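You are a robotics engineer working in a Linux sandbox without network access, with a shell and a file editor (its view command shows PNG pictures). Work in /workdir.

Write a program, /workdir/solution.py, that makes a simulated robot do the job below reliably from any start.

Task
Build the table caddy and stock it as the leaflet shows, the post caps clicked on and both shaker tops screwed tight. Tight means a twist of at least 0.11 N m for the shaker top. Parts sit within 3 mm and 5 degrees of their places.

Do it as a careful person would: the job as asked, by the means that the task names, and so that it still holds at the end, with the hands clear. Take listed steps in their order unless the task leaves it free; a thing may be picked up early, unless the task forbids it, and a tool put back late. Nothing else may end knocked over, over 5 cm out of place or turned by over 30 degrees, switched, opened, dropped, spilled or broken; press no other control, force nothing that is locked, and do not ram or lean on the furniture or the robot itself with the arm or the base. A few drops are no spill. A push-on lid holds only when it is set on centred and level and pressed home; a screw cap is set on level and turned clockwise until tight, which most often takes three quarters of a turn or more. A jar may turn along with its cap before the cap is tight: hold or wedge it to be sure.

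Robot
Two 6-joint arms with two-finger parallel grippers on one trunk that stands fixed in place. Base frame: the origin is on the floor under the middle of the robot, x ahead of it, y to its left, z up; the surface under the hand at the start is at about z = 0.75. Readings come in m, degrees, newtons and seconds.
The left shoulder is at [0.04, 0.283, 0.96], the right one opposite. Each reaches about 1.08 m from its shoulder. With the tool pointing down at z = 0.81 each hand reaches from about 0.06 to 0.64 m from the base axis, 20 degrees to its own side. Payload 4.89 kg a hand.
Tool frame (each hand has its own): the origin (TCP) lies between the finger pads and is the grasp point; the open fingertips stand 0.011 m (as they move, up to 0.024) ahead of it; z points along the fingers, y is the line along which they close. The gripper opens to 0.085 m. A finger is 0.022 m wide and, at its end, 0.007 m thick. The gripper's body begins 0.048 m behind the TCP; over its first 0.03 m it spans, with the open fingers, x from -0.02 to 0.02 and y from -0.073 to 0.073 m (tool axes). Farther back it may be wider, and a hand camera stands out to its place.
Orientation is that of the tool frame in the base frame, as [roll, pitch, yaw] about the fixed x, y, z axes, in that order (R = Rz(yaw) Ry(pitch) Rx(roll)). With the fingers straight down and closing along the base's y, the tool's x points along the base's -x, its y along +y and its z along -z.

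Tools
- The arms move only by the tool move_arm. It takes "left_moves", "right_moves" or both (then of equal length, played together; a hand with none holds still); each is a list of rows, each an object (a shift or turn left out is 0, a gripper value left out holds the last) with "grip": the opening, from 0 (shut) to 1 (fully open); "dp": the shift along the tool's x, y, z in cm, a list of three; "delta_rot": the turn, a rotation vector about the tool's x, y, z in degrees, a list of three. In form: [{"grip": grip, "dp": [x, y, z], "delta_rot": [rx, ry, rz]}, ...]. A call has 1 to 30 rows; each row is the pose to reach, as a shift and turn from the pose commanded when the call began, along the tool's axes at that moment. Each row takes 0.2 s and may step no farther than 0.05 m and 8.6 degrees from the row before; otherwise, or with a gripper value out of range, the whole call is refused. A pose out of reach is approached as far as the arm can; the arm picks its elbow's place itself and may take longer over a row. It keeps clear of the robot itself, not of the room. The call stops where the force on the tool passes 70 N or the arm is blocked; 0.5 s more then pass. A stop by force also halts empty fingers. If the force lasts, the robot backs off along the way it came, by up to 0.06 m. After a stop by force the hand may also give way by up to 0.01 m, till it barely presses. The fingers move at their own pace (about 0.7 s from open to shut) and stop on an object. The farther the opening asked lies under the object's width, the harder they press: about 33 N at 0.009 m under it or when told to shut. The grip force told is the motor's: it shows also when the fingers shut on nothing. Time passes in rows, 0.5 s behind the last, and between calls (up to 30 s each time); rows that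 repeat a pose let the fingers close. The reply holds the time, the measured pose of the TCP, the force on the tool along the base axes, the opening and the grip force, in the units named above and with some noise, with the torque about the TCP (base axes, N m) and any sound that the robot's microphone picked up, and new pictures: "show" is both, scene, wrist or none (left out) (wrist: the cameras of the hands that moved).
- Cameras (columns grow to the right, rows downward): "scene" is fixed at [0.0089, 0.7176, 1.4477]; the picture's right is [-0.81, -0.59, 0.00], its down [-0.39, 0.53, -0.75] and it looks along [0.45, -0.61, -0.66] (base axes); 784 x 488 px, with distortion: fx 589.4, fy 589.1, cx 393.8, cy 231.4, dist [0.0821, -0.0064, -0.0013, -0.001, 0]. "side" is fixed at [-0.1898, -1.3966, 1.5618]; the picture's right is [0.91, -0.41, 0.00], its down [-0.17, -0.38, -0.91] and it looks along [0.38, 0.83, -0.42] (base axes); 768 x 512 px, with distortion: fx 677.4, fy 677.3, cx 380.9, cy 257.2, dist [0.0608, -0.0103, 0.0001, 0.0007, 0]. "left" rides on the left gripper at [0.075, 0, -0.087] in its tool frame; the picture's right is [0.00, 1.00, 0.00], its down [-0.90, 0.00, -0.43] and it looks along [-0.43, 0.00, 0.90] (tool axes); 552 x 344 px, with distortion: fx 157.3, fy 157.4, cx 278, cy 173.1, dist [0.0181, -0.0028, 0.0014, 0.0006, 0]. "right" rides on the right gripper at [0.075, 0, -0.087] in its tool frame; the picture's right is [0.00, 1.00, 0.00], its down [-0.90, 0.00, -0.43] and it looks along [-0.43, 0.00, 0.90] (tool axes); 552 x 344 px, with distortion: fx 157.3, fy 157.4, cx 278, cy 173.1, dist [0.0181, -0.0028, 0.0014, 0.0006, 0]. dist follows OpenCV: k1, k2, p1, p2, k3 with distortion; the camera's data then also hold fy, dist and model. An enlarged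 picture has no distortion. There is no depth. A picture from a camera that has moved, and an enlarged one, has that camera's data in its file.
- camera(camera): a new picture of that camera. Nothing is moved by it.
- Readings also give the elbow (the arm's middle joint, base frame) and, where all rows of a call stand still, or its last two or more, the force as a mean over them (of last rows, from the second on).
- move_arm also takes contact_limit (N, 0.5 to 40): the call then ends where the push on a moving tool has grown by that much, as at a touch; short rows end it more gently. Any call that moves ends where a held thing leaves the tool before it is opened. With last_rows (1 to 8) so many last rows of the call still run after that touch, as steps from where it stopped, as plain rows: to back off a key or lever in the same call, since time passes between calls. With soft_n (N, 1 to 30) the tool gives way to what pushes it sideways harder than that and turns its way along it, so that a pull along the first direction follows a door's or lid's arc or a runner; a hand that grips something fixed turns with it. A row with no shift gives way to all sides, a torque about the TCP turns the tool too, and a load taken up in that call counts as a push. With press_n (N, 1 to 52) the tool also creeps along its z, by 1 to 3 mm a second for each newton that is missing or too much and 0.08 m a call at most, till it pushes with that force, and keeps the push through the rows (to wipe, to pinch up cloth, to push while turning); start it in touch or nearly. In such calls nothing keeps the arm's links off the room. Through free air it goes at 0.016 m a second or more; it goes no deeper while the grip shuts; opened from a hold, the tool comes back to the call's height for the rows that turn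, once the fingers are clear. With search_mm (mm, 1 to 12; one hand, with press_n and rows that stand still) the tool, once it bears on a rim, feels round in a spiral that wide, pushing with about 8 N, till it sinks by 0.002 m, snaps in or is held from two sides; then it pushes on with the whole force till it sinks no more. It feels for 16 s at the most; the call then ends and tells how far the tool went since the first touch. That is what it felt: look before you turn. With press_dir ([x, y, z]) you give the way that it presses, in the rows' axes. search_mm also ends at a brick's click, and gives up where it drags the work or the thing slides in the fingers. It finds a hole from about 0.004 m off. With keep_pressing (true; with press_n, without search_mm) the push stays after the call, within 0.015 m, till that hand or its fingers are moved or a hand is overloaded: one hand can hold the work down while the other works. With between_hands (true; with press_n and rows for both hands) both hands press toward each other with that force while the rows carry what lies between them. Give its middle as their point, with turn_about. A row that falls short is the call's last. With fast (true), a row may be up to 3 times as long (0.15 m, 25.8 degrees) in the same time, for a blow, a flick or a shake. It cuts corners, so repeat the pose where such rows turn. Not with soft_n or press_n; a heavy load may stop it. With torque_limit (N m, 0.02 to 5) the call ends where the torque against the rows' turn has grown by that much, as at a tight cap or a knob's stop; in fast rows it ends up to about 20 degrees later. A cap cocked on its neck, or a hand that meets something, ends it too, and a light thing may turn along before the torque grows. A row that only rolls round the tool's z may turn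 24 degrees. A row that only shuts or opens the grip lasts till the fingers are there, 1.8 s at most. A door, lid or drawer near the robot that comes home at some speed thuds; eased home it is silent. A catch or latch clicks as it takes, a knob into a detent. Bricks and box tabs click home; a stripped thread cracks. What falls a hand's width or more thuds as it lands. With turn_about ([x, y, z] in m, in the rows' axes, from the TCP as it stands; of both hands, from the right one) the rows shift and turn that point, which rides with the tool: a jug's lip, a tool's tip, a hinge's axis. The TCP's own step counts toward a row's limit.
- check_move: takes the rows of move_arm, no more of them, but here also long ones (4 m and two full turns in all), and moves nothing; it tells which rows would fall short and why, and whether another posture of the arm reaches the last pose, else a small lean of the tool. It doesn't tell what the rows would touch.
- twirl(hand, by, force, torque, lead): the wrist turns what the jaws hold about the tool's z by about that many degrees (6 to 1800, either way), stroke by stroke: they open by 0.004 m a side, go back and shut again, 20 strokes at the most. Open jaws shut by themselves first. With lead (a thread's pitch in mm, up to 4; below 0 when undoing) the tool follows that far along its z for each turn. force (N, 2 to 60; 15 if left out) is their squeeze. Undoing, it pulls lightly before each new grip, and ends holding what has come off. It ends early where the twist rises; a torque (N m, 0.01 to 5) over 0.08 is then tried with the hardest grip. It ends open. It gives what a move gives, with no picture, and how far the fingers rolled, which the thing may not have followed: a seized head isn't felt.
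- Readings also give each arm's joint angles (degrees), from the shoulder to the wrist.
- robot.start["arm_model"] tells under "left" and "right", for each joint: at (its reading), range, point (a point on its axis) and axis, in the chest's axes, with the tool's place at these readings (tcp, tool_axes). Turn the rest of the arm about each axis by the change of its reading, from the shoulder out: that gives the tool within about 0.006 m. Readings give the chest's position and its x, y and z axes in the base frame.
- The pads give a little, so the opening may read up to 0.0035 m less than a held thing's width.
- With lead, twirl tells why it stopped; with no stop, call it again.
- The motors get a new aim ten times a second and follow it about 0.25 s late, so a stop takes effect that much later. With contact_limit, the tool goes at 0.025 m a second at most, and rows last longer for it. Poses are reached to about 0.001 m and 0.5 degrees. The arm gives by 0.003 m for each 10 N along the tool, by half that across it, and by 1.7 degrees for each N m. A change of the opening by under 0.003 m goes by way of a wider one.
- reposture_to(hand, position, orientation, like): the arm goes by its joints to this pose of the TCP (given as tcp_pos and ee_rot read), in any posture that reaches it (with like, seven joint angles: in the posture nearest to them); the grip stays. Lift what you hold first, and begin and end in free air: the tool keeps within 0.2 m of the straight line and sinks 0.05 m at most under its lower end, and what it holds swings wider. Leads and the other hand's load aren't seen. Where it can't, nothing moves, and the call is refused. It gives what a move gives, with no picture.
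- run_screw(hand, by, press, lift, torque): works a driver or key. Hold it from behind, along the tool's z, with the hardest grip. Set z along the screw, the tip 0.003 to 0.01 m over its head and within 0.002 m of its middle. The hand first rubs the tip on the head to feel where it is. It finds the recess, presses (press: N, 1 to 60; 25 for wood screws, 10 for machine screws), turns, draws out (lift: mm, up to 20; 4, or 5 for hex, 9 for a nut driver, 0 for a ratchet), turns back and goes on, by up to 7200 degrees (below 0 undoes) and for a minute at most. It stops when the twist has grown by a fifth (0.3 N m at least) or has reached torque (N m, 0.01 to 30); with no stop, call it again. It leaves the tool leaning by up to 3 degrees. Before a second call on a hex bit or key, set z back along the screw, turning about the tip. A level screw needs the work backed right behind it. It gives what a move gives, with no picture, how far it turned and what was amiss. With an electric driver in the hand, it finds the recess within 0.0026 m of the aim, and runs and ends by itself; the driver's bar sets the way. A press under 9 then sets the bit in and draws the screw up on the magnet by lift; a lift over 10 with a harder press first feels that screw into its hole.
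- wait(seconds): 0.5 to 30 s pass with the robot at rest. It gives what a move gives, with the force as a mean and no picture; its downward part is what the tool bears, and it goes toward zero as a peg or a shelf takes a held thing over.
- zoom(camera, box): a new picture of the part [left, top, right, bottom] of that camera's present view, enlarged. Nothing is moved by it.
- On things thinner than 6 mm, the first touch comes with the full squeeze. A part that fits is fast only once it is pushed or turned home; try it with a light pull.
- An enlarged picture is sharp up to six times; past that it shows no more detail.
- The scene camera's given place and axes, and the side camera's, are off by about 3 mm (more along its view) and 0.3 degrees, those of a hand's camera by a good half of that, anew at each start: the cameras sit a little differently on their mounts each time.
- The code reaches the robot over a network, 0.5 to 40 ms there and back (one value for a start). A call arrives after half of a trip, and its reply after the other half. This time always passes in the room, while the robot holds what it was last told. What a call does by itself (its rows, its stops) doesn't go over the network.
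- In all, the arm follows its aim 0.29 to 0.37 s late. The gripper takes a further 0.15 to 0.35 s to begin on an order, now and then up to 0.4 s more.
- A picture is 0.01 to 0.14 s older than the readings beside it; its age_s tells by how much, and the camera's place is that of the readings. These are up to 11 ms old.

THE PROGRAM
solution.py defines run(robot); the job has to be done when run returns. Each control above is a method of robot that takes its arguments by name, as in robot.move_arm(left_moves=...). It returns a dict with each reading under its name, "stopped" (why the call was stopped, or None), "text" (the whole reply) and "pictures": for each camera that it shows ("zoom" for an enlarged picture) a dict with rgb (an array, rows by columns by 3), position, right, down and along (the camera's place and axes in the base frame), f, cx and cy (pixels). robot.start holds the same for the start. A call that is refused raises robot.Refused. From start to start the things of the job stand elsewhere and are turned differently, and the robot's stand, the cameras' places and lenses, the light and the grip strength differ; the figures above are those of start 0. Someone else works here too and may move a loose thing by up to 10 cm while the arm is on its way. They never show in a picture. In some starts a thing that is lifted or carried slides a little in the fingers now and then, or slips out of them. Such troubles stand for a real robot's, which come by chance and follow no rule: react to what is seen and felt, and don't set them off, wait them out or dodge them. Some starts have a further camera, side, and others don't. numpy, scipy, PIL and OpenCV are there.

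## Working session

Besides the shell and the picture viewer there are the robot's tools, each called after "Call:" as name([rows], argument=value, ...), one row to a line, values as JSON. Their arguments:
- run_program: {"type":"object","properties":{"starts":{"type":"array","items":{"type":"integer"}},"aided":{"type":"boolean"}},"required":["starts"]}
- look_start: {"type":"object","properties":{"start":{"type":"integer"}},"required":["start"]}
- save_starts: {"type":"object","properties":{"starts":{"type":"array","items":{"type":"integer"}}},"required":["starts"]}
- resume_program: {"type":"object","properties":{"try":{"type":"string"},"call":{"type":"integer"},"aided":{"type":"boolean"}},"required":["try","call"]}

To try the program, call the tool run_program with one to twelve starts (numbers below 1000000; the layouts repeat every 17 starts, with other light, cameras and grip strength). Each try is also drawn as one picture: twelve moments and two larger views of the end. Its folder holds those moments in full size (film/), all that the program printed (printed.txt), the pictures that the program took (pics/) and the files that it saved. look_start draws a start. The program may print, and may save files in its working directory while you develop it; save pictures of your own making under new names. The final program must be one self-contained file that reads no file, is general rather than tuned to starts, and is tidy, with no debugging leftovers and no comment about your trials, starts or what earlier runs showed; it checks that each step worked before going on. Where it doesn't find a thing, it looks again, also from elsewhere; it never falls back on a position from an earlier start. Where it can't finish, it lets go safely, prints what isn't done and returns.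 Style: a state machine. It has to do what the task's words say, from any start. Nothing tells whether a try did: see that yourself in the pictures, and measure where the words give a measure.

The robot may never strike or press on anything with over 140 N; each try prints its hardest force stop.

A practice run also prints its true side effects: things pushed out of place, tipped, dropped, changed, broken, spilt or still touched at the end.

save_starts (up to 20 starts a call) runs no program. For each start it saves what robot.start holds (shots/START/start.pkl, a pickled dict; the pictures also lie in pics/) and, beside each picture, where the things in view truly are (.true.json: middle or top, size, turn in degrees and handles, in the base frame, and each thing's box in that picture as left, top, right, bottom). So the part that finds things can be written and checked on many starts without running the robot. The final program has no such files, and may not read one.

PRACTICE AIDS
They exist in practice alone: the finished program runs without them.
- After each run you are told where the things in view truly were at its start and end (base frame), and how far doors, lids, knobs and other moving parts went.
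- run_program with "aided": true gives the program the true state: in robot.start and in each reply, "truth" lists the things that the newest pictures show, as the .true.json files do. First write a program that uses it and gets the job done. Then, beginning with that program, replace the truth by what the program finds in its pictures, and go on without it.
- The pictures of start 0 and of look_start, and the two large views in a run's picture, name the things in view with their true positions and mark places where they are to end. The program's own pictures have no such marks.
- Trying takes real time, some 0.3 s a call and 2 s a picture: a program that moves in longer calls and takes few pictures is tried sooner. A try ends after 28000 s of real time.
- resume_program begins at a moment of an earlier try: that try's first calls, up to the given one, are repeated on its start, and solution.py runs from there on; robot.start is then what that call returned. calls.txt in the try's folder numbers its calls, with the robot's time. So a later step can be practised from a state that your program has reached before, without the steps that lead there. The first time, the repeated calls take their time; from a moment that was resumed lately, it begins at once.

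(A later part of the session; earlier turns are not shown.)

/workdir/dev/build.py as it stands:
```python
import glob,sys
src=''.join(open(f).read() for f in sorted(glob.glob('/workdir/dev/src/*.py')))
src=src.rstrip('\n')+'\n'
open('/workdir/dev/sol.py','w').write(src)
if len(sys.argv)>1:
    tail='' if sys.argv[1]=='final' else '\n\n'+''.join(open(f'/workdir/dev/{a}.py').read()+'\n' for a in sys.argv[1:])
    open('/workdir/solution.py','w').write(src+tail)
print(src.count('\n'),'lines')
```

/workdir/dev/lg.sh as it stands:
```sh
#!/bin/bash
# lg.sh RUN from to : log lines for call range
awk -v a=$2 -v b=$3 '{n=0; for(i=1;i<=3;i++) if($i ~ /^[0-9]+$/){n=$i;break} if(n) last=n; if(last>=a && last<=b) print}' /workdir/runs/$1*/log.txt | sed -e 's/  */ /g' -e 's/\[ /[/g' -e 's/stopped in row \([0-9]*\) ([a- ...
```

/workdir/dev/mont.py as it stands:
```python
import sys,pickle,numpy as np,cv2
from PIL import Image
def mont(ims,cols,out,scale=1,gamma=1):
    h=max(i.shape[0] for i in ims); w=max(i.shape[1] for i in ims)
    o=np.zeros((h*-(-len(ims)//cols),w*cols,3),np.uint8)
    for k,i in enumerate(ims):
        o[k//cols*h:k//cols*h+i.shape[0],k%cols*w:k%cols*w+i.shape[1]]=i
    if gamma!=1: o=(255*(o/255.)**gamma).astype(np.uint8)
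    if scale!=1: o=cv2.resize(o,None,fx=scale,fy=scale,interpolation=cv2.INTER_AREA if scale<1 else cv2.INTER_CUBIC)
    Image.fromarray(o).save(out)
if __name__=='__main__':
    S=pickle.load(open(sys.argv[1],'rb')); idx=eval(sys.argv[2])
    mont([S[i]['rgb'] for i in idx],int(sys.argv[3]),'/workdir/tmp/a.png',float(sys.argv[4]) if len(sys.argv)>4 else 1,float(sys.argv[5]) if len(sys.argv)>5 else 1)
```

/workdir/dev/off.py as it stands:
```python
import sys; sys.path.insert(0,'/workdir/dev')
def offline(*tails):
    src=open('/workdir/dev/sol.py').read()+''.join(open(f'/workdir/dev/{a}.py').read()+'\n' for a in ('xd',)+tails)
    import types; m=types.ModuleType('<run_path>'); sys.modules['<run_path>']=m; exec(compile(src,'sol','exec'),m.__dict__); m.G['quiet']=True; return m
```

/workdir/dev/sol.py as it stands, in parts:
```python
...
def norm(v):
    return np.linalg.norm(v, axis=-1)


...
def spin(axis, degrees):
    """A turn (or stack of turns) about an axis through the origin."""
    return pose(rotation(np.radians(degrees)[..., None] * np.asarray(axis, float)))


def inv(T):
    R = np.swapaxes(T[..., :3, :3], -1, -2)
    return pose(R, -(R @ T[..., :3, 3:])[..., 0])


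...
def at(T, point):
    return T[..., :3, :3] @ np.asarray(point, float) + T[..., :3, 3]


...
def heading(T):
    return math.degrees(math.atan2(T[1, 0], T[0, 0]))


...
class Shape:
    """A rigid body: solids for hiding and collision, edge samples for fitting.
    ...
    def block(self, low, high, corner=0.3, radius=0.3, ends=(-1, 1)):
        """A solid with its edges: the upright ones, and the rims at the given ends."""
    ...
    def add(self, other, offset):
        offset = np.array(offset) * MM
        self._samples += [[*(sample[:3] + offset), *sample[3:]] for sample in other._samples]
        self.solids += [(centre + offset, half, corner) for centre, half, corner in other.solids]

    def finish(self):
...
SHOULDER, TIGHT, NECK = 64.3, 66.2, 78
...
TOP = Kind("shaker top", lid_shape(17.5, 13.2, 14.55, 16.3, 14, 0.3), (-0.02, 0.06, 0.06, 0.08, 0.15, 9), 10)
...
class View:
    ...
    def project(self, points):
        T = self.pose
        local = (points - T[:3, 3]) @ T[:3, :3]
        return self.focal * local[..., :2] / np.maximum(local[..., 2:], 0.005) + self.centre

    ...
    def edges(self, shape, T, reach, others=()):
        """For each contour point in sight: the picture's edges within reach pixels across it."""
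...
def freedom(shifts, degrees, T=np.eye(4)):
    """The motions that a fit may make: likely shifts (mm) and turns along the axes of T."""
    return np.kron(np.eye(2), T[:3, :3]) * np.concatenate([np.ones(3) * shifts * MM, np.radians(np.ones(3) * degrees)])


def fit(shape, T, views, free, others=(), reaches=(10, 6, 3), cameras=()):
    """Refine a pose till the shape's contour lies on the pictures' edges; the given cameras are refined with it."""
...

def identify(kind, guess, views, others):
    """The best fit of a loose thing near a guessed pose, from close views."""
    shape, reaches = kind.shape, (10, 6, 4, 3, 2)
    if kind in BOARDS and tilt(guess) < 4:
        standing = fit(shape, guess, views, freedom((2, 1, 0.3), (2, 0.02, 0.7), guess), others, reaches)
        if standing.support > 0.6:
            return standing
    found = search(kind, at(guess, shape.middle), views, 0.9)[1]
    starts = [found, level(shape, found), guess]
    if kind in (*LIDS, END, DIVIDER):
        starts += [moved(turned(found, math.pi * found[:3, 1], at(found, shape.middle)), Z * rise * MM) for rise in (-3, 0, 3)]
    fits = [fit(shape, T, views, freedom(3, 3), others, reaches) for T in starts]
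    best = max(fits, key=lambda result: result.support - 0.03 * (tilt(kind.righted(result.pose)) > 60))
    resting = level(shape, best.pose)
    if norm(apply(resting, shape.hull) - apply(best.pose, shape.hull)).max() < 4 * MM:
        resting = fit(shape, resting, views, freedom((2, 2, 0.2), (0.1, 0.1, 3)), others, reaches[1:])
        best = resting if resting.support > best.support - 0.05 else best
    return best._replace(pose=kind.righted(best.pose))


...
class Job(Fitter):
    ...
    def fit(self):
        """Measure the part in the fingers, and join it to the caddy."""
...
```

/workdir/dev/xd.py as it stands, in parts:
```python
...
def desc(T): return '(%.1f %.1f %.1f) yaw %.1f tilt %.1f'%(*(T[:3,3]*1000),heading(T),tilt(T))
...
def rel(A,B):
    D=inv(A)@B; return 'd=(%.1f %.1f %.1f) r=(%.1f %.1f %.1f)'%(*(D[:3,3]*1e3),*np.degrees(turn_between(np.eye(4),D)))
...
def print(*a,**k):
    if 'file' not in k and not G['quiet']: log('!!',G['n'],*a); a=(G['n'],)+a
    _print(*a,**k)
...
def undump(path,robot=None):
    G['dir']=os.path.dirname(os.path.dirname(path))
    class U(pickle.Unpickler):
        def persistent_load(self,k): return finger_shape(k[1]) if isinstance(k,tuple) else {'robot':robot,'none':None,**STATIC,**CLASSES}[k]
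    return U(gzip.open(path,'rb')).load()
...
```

```bash
cd /workdir; dev/lg.sh 039 676 945 150 | awk '{ if ($0 ~ / w42 | w0 |r 1 True|l 1 True/ && n<1) next; if ($0 ~ /inspect/) n=1; print }' | cut -c1-150 | awk '!/torque_=0.16 True/ || ++k%4==0' | head -150 | awk 'NR<=52 || /^ >|^==|^!!/'
```

```text
 676 1100.8 r 22 True [454.4 212.6 949.9] err [0.1 0.7 1.2] [0.1 -0.2 -0.1] F=[-0.2 -0.3 0.3] M=[-0.03 -0.01 0.01] w=34.2 
== 676 fit 1101s real 16 cpu 3 shaker top
 > 677 still_there BASE sup 0.78 n 121 d=(0.0 1.0 -0.0) r=(-0.0 -0.0 0.1) (481.7 126.9 749.4) yaw -89.9 tilt 0.0 
 > 678 refit_load TOP sup 0.83 n 111 d=(-1.3 -0.2 0.2) r=(-0.2 -0.1 -0.0) (456.8 212.9 919.7) yaw -179.7 tilt 0.3 
 > 679 examine SALT sup 0.74 n 124 d=(-0.5 0.7 0.5) r=(-0.1 0.0 0.3) (455.9 211.9 768.0) yaw -89.7 tilt 0.0 
 680 1102.3 r 2 True [454. 212. 949.1] err [0.5 -0. -0. ] [-0.1 -0.4 0.3] F=[-0.6 0.5 -0.2] M=[0.01 0.01 0.03] w=34.2 
 681 1106.4 r 17 contact=4 True [454.2 212.7 880.7] err [0.7 0.7 -1. ] [-0.1 -0.4 0.3] F=[-0.1 -0.5 0.5] M=[0.03 -0.01 0. ] w=34.2 
 684 1109.4 r 3 True [453.6 212. 878.8] err [0.1 -0. 0.4] [0.1 0.3 -0.2] F=[-0.6 -0.7 0.5] M=[0.02 -0.03 0. ] w=34.2 
 685 1111.5 r 8 contact=3 False [454.4 212.7 868.9] err [0.9 0.7 4.5] [-0.1 -0.2 0.1] F=[0.8 0. 0.5] M=[0.01 -0.07 -0.02] w=34.2 STOP8 touch
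== 686 screw 1114s real 31 cpu 3 shaker top
 688 1117.5 r 2 True [454.4 211.7 864.2] err [-1.5 -0.1 0.4] [0.1 -0.1 0.2] F=[-0.9 -0.9 0.5] M=[-0.01 0.01 -0.02] w=42.2 
 696 1134.7 r 10 torque_=0.16 True [454.9 211.2 863.3] err [-1. -0.6 -0.5] [-0.1 -0.3 0.1] F=[-0.7 0.2 0.5] M=[0.02 -0.01 0. ] w=34.7 
 708 1159.1 r 10 torque_=0.16 True [454.6 211.6 863.4] err [-1.3 -0.2 -0.4] [-0. -0.2 -0. ] F=[0. -0.2 1.1] M=[0. -0.03 0. ] w=34.9 
 720 1184.8 r 10 torque_=0.16 True [455.1 210.9 863.6] err [-0.8 -0.9 -0.2] [-0. -0.2 0.1] F=[-0.3 -0.1 0.4] M=[0. 0. 0.01] w=34.9 
 726 1201.0 r 21 torque_=0.16 False [455.3 211.7 858.4] err [-0.6 -0.1 -5.4] [0.1 -0.2 19. ] F=[0.3 0.8 1.3] M=[-0.03 -0.03 0. ] w=33.6 STOP14 the tor
 727 1202.7 r 5 True [455.8 211.8 858.2] err [-0.1 -0. 9.4] [0.3 -0.2 0.1] F=[-4.1 -2.1 21.8] M=[-0.03 0.15 0.03] w=33.6 
 728 1204.4 r 5 True [456.2 212.6 858. ] err [0.3 0.8 9.2] [0.5 0.1 0.1] F=[-3.3 -2.5 19.7] M=[-0.09 0.16 0.02] w=33.6 
 729 1206.1 r 5 True [456.4 212.9 857.9] err [0.5 1.1 9.1] [0.3 -0.2 0.2] F=[-3.2 -2.1 20.2] M=[-0.02 0.18 0.05] w=33.6 
 730 1207.8 r 5 True [456.4 213.1 857.8] err [0.5 1.3 9. ] [0.3 -0.1 0.3] F=[-1.8 -1.8 20. ] M=[-0.05 0.02 0.05] w=34.1 
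 731 1209.4 r 5 True [456.2 213.1 857.8] err [0.3 1.3 9. ] [0.4 -0. -0. ] F=[-0.5 -1.9 19.1] M=[-0.08 0.06 0.06] w=34.1 
 732 1210.5 r 2 True [456.1 213.2 857.9] err [-0.1 0.1 0.1] [-0.1 -0.1 -0. ] F=[0.2 0.6 2.5] M=[-0.04 0. 0.01] w=34.1 
 734 1213.9 r 2 True [456.7 212.2 863.8] err [0.8 0.4 0. ] [-0. -0.1 -0.1] F=[-0.4 -0.4 1. ] M=[0.03 -0.02 0.01] w=42.3 
 736 1217.5 r 21 torque_=0.16 False [457.4 212.5 857.1] err [1.5 0.7 -6.7] [-0.1 -0.3 46.4] F=[0.4 0.3 1.5] M=[-0.01 -0.05 0. ] w=34.2 STOP6 the torqu
 737 1219.2 r 5 True [457.3 212.6 857. ] err [1.4 0.8 8.2] [0. -0.1 0.3] F=[-0.7 -2.7 16.5] M=[-0.22 -0.11 0.11] w=34.2 
 738 1220.9 r 5 True [457. 212.7 857. ] err [1.1 0.9 8.2] [0. -0.2 0.6] F=[0. -0.4 16.3] M=[-0.15 0.08 0.16] w=34.2 
 739 1222.0 r 2 True [457. 212.8 857.1] err [0. 0.1 0.1] [0. -0. -0.1] F=[-0.6 -0.1 2.4] M=[0.01 0.04 -0.05] w=34.2 
== 739 let_go 1222s real 144 cpu 4 shaker top
 740 1223.2 r 1 w39 True [457. 212.8 857. ] err [0. 0.1 0. ] [0. -0. -0.1] F=[0.9 -0.2 0.5] M=[0.02 0.02 -0.02] w=39.8 
 741 1226.4 r 12 True [456.7 213.3 982.8] err [0.2 0.7 -0.2] [0. -0. 0.] F=[-0.1 0.7 0.5] M=[0.01 -0.02 0.03] w=39.8 
== 741 choose 1226s real 147 cpu 4 shaker top
== 741 take 1226s real 147 cpu 4 shaker top
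 > seize shaker top left cost 5.4 open 49 tool (314.0 -282.2 786.9) yaw 5.0 tilt 179.9 grasp (0.0 0.0 29.6) yaw 180.0 tilt 180.0
 742 1231.8 r 22 True [380.8 -548.1 1099.6] err [0.8 1.9 -0.4] [-0. 0. -0.1] F=[0.1 -0.8 -0.2] M=[0.04 -0.02 -0.02] w=39.8 
 744 1238.6 l 26 w49 True [313.2 -282.3 857.5] err [-0.8 -0.1 0.6] [-0.1 -0.2 0.2] F=[0.6 0.4 0. ] M=[0.01 -0.02 0. ] w=49.1 
 > 745 still_there TOP sup 0.71 n 112 d=(-0.2 -0.3 0.0) r=(0.0 0.0 1.1) (314.1 -281.9 757.4) yaw -173.8 tilt 0.1 
 746 1242.9 l 18 contact=4 True [313. -283.3 786.2] err [-1. -1.1 -0.7] [-0.1 -0.2 0.2] F=[-0.1 0. 0.1] M=[-0.05 0.01 -0.01] w=49.1 
 749 1247.7 l 6 True [312.9 -283.8 834.1] err [-1.1 -1.6 -0.8] [0.2 0. 0.2] F=[-0.9 -0.7 0. ] M=[-0.01 0. -0.01] w=34.1 
== 749 carry 1248s real 159 cpu 4 shaker top
 751 1258.3 l 45 True [454.4 43.5 945.9] err [-0.2 0.6 -1.3] [0. 0. -0.4] F=[-0.5 0. -0.3] M=[-0.03 -0.03 -0.01] w=34.1 
== 751 fit 1258s real 169 cpu 5 shaker top
 > 752 still_there BASE sup 0.44 n 153 d=(-0.2 0.6 0.0) r=(-0.0 -0.0 -0.2) (481.4 127.1 749.5) yaw -90.2 tilt 0.0 
 > 753 refit_load TOP sup 0.79 n 111 d=(-0.4 -0.2 -0.0) r=(-0.3 0.1 0.0) (455.1 42.2 916.8) yaw 113.2 tilt 0.3 
 > 754 examine PEPPER sup 0.65 n 147 d=(0.7 0.1 1.3) r=(0.0 -0.1 -0.4) (455.2 41.8 768.7) yaw -90.4 tilt 0.1 
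 755 1259.8 l 2 True [454.5 43.5 945.9] err [0.1 0.5 -1.1] [-0.3 0.1 -0.2] F=[-0.4 0. 0.4] M=[0.01 -0.01 0.01] w=34.1 
 756 1263.9 l 17 contact=4 True [454.2 41.7 880.6] err [-0.2 -1.3 -0.7] [-0.3 0.1 -0.2] F=[0.2 0.6 -0.3] M=[0. 0.03 -0.01] w=34.1 
 759 1267.1 l 3 True [454.1 43.1 878.5] err [-0.3 0.1 0.5] [0.2 0. 0.2] F=[-0.8 -0.4 -0.3] M=[0.01 0.02 0.02] w=34.1 
 760 1269.2 l 8 contact=3 False [453.9 43.1 868.3] err [-0.5 0.1 4.3] [0.2 0. 0.2] F=[0.5 1. 0.8] M=[0.01 -0.01 0.01] w=34.1 STOP8 touch
== 761 screw 1274s real 187 cpu 5 shaker top
 763 1277.4 l 2 True [454.8 41.8 863.8] err [-0.3 -0.1 -0.7] [-0.3 0.1 -0.2] F=[0.1 0.5 -0.8] M=[-0.01 -0.04 0. ] w=41.9 
 768 1291.9 l 18 torque_=0.16 True [455.4 42.1 863.8] err [0.3 0.2 -0.7] [-0. -0. -0.2] F=[0.7 -0.2 -0.9] M=[0.03 0. -0.03] w=33.8 
 780 1327.8 l 2 True [456. 42.3 865.4] err [0.9 0.4 0.9] [0. 0.2 0. ] F=[0.5 0. -0.1] M=[0.01 -0.02 0.01] w=41.9 
 782 1330.6 l 43 torque_=0.16 False [456. 42. 859.] err [0.9 0.1 -5.5] [-0.6 0.2 116.3] F=[0.5 -0.6 0.8] M=[-0.03 -0.02 -0.06] w=34.0 STOP5 the torque
== 795 let_go 1352s real 282 cpu 5 shaker top
== 797 choose 1356s real 284 cpu 5 shaker top
== 797 inspect 1356s real 284 cpu 5 
 > 807 refit_base BASE sup 0.57 n 498 d=(0.1 0.1 0.0) r=(-0.0 0.0 0.0) (480.9 126.8 749.5) yaw -90.0 tilt 0.1 
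 > 807 examine SALT sup 0.33 n 100 d=(-1.1 -1.6 -0.6) r=(-0.0 0.0 -8.7) (453.7 212.2 766.9) yaw -98.7 tilt 0.0 
 > 807 examine PEPPER sup 0.38 n 96 d=(-0.8 -3.8 0.5) r=(-0.0 0.0 6.9) (451.5 43.1 767.9) yaw -83.1 tilt 0.1 
== 807 adjust 1361s real 290 cpu 7 
 > seize salt pot left cost 4.7 open 55 tool (453.6 212.2 846.5) yaw 171.3 tilt 180.0 grasp (0.0 0.0 79.6) yaw 180.0 tilt 180.0
 > 809 still_there SALT sup 0.25 n 52 d=(-0.3 0.3 -0.0) r=(0.0 0.0 0.6) (454.1 212.5 766.9) yaw -98.1 tilt 0.1 
!! 809 Trouble: the salt pot is not where it was.
== 809 recover 1366s real 293 cpu 7 
== 813 choose 1372s real 296 cpu 8 
== 813 inspect 1372s real 296 cpu 8 
 > 823 refit_base BASE sup 0.53 n 551 d=(-0.2 0.1 -0.1) r=(-0.0 0.0 0.0) (481.0 127.0 749.4) yaw -90.0 tilt 0.1 
 > 823 examine SALT sup 0.45 n 109 d=(-1.4 1.7 0.8) r=(0.0 -0.0 -27.7) (457.1 212.8 768.2) yaw -117.7 tilt 0.1 
 > 823 examine PEPPER sup 0.63 n 116 d=(1.6 -0.9 0.1) r=(0.0 0.1 -13.6) (454.5 40.9 767.5) yaw -103.5 tilt 0.1 
== 823 adjust 1377s real 302 cpu 9 
 > seize salt pot left cost 4.2 open 55 tool (457.0 212.8 847.8) yaw 152.3 tilt 179.9 grasp (0.0 0.0 79.6) yaw 180.0 tilt 180.0
 > 825 still_there SALT sup 0.51 n 59 d=(1.2 -2.0 0.0) r=(-0.0 -0.1 6.8) (454.7 212.7 768.2) yaw -110.9 tilt 0.1 
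!! 828 Trouble: the fingers did not close on the salt pot.
== 828 recover 1388s real 309 cpu 9 
== 832 choose 1395s real 314 cpu 9 
== 832 inspect 1395s real 314 cpu 9 
 > 842 refit_base BASE sup 0.60 n 565 d=(0.2 -0.0 -0.0) r=(-0.0 -0.0 -0.1) (481.0 126.8 749.4) yaw -90.0 tilt 0.1 
 > 842 examine SALT sup 0.35 n 104 d=(3.8 -0.3 -0.4) r=(0.0 0.0 -6.5) (455.1 207.3 767.0) yaw -96.5 tilt 0.1 
 > 842 examine PEPPER sup 0.58 n 107 d=(1.2 0.5 0.7) r=(-0.0 0.0 -11.9) (455.8 41.2 768.0) yaw -102.0 tilt 0.1 
== 842 adjust 1400s real 319 cpu 10 
== 842 inspect 1400s real 321 cpu 12 
 > 852 refit_base BASE sup 0.57 n 587 d=(-0.0 -0.5 -0.0) r=(-0.0 0.0 0.0) (480.5 126.8 749.3) yaw -90.0 tilt 0.1 
 > 852 examine SALT sup 0.42 n 94 d=(3.6 0.9 0.0) r=(0.0 -0.0 -0.3) (455.7 207.6 767.4) yaw -90.3 tilt 0.1 
 > 852 examine PEPPER sup 0.48 n 120 d=(0.8 -0.8 0.5) r=(-0.0 -0.1 -16.0) (454.1 41.5 767.8) yaw -106.0 tilt 0.1 
== 852 choose 1407s real 327 cpu 13 
== 852 take 1407s real 327 cpu 13 sugar carton
 > seize sugar carton right cost 4.9 open 53 tool (371.6 -64.8 835.7) yaw -16.4 tilt 171.2 grasp (59.0 0.0 78.1) yaw 180.0 tilt 171.2
 > 855 still_there CARTON sup 0.77 n 23 d=(-0.1 -0.3 -0.0) r=(0.0 0.0 -0.3) (428.4 -81.1 757.6) yaw 163.4 tilt 0.1 
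== 859 carry 1426s real 338 cpu 13 sugar carton
== 860 fit 1431s real 342 cpu 14 sugar carton
 > 863 refit_base BASE sup 0.49 n 360 d=(-0.4 -0.4 0.0) r=(-0.0 -0.0 0.1) (480.1 127.2 749.3) yaw -89.9 tilt 0.1 
 > 865 refit_load CARTON sup 0.50 n 132 d=(0.7 2.0 -0.6) r=(1.4 0.0 -0.4) (452.4 129.0 944.5) yaw 89.6 tilt 4.4 
== 872 let_go 1452s real 362 cpu 17 sugar carton
== 874 choose 1457s real 365 cpu 17 sugar carton
== 874 take 1457s real 365 cpu 17 napkin wad
 > seize napkin wad right cost 4.6 open 52 tool (525.6 -34.8 861.7) yaw -90.3 tilt 169.4 grasp (60.1 0.0 104.3) yaw 180.0 tilt 169.5
 > 876 still_there WAD sup 0.61 n 23 d=(1.2 0.1 -0.1) r=(0.0 -0.0 0.4) (525.4 -96.2 757.3) yaw -89.9 tilt 0.1 
```

View /workdir/runs/039_start0/film.png

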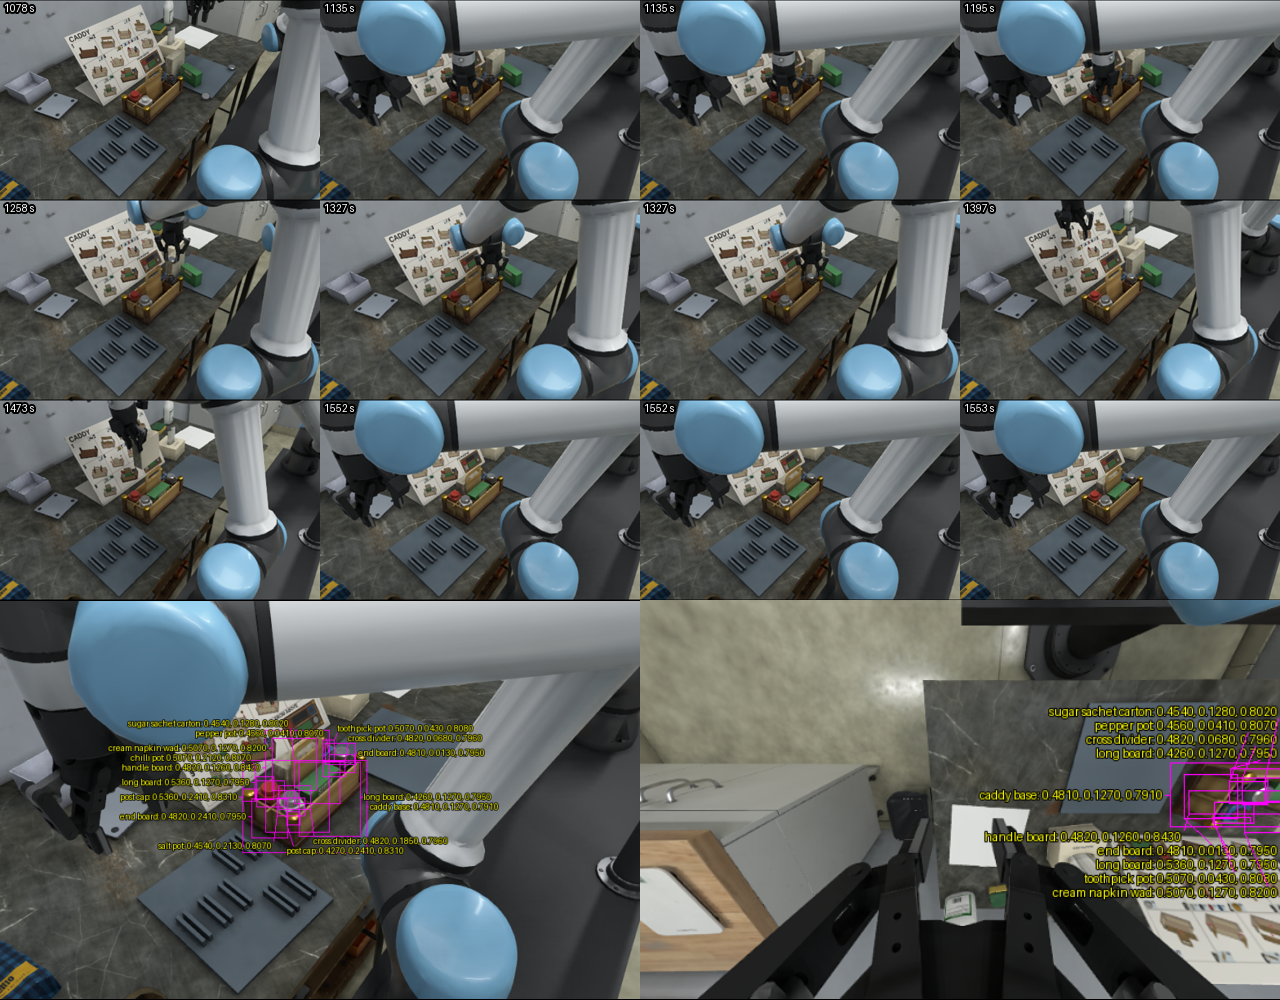

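```bash
cd /workdir; cat > dev/ov.py <<'E'
import sys,glob; sys.path.insert(0,'/workdir/dev')
from off import offline
from mont import *
import cv2
m=offline()
def draw(v,shape,T,others,col=(0,255,0),img=None):
    img=v.rgb.copy() if img is None else img
    e=v.edges(shape,T,3,others)
    if e:
        for p in v.project(e.points): cv2.circle(img,tuple(int(round(x*16)) for x in p),20,col,-1,cv2.LINE_AA,4)
    return img
def load(pat): return [(f,m.undump(f)) for f in sorted(glob.glob('/workdir/runs/'+pat))]
if __name__=='__main__':
    out=[]
    for pat in sys.argv[1].split(','):
      for f,(name,a,k,r) in load(pat):
        sh=a[0].shape if name=='identify' else a[0]; oth=a[3] if name=='identify' else a[4]
        for v in a[2]:
            e=v.edges(sh,r.pose,3,oth)
            if e and (len(sys.argv)<5 or np.abs(v.project(m.at(r.pose,sh.middle))-v.size/2).max()<120): out.append(draw(v,sh,r.pose,oth))
    print(len(out)); mont(out,int(sys.argv[2]),'/workdir/tmp/a.png',float(sys.argv[3]),0.8)
E
python3 dev/build.py >/dev/null; python3 dev/ov.py "039*/rec/0807_examine*,039*/rec/0823_examine*" 3 0.85 c
```

```text
8
```

View /workdir/tmp/a.png

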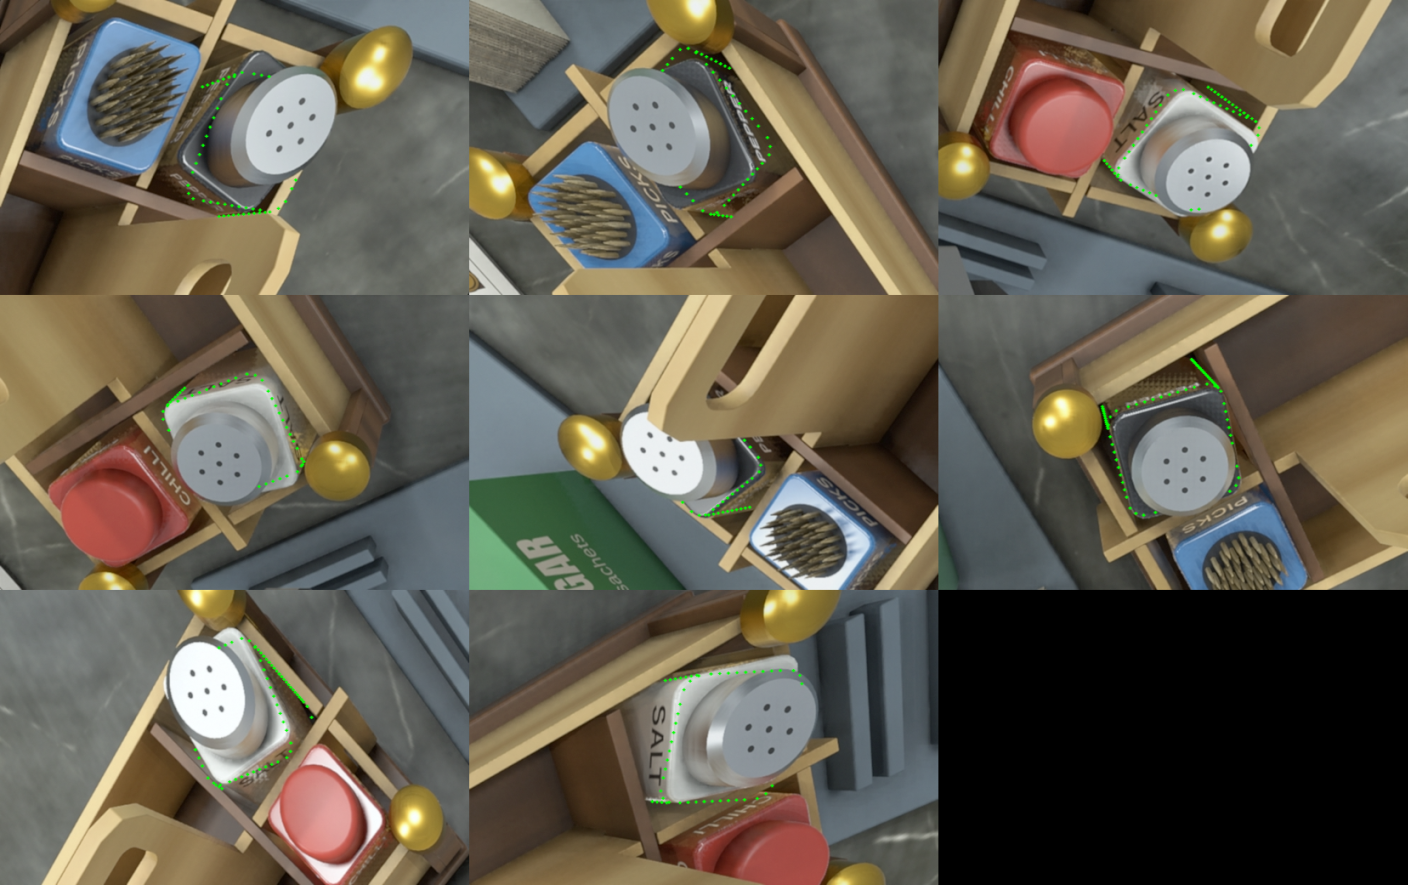

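```bash
cd /workdir; cat > tmp/t1.py <<'E'
import sys,time; sys.path.insert(0,'/workdir/dev')
from ov import *
globals().update({k:v for k,v in m.__dict__.items() if not k.startswith('__') and k not in('print',)})
sh=Shape(3); sh.block((-20.4,-20.4,0),(20.4,20.4,SHOULDER),corner=5.8,radius=.7); sh.add(TOP.shape,(0,0,TIGHT)); sh.finish()
out=[]
for f,(name,a,k,r) in load('039*/rec/08[0-5]*_examine*'):
    nominal=a[1][0]; mid=at(nominal,.06*Z)
    views=[v for v in a[2] if np.abs(v.project(mid)-v.size/2).max()<100]
    oth=[(s,T) for s,T in a[4] if s is not TOP.shape or norm((T-nominal)[:2,3])>.02]
    t0=time.time(); free=freedom((2,2,.3),(.05,.05,3),nominal)
    rs=[fit(sh,nominal@spin(Z,t),views,free,oth,(16,10,6,4)) for t in range(-30,31,10)]
    r=max(rs,key=lambda r:r.support); r=fit(sh,r.pose,views,free,oth,(3,3))
    print(f[-28:],len(views),rel(nominal,r.pose),desc(r.pose),'%.2f %d'%(r.support,r.count),' '.join('%.0f:%.2f'%(heading(inv(nominal)@q.pose),q.support) for q in rs),'%.1fs'%(time.time()-t0))
    out+=[draw(v,sh,r.pose,oth) for v in views]
mont(out[:9],3,'/workdir/tmp/a.png',.7,.8)
E
python3 tmp/t1.py
```

```text
c/0807_examine_PEPPER_11.pkl 2 d=(1.2 0.8 0.8) r=(0.1 -0.0 -14.1) (456.1 41.2 768.3) yaw -104.1 tilt 0.1 0.59 369 -25:0.61 -14:0.63 -14:0.63 -4:0.58 4:0.58 9:0.56 30:0.56 0.3s
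rec/0807_examine_SALT_10.pkl 2 d=(-2.3 -0.6 0.9) r=(-0.0 -0.0 -18.0) (454.7 213.5 768.4) yaw -107.9 tilt 0.0 0.66 382 -18:0.68 -18:0.68 -18:0.68 -7:0.54 2:0.54 22:0.53 36:0.53 0.3s
c/0823_examine_PEPPER_15.pkl 2 d=(1.2 0.6 0.1) r=(-0.1 0.1 -12.0) (456.0 41.3 767.4) yaw -101.9 tilt 0.2 0.63 338 -15:0.65 -15:0.64 -12:0.65 -12:0.66 7:0.57 24:0.55 29:0.57 0.3s
rec/0823_examine_SALT_14.pkl 2 d=(-2.6 -0.6 0.2) r=(-0.2 0.1 -18.0) (454.7 213.9 767.6) yaw -108.0 tilt 0.2 0.63 409 -18:0.66 -18:0.66 -18:0.66 1:0.53 4:0.55 20:0.54 35:0.58 0.3s
c/0842_examine_PEPPER_19.pkl 2 d=(1.4 0.8 0.5) r=(-0.0 -0.1 -14.9) (456.1 41.0 767.8) yaw -104.9 tilt 0.1 0.68 346 -15:0.71 -15:0.71 -15:0.72 -13:0.69 7:0.59 21:0.59 32:0.59 0.3s
rec/0842_examine_SALT_18.pkl 2 d=(-2.4 -1.2 0.6) r=(-0.0 0.1 -20.4) (454.2 213.5 768.0) yaw -110.4 tilt 0.1 0.65 409 -20:0.68 -20:0.68 -20:0.67 -3:0.56 16:0.54 17:0.55 37:0.56 0.4s
c/0852_examine_PEPPER_22.pkl 2 d=(1.4 0.7 0.4) r=(-0.0 -0.1 -15.1) (455.7 40.9 767.7) yaw -105.0 tilt 0.1 0.66 347 -15:0.69 -15:0.70 -13:0.69 -12:0.69 4:0.59 25:0.59 26:0.61 0.3s
rec/0852_examine_SALT_21.pkl 2 d=(-2.4 -1.2 0.5) r=(-0.1 0.1 -20.3) (453.7 213.6 767.8) yaw -110.3 tilt 0.1 0.69 408 -21:0.70 -20:0.70 -20:0.70 -1:0.59 17:0.57 17:0.58 34:0.62 0.4s
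```

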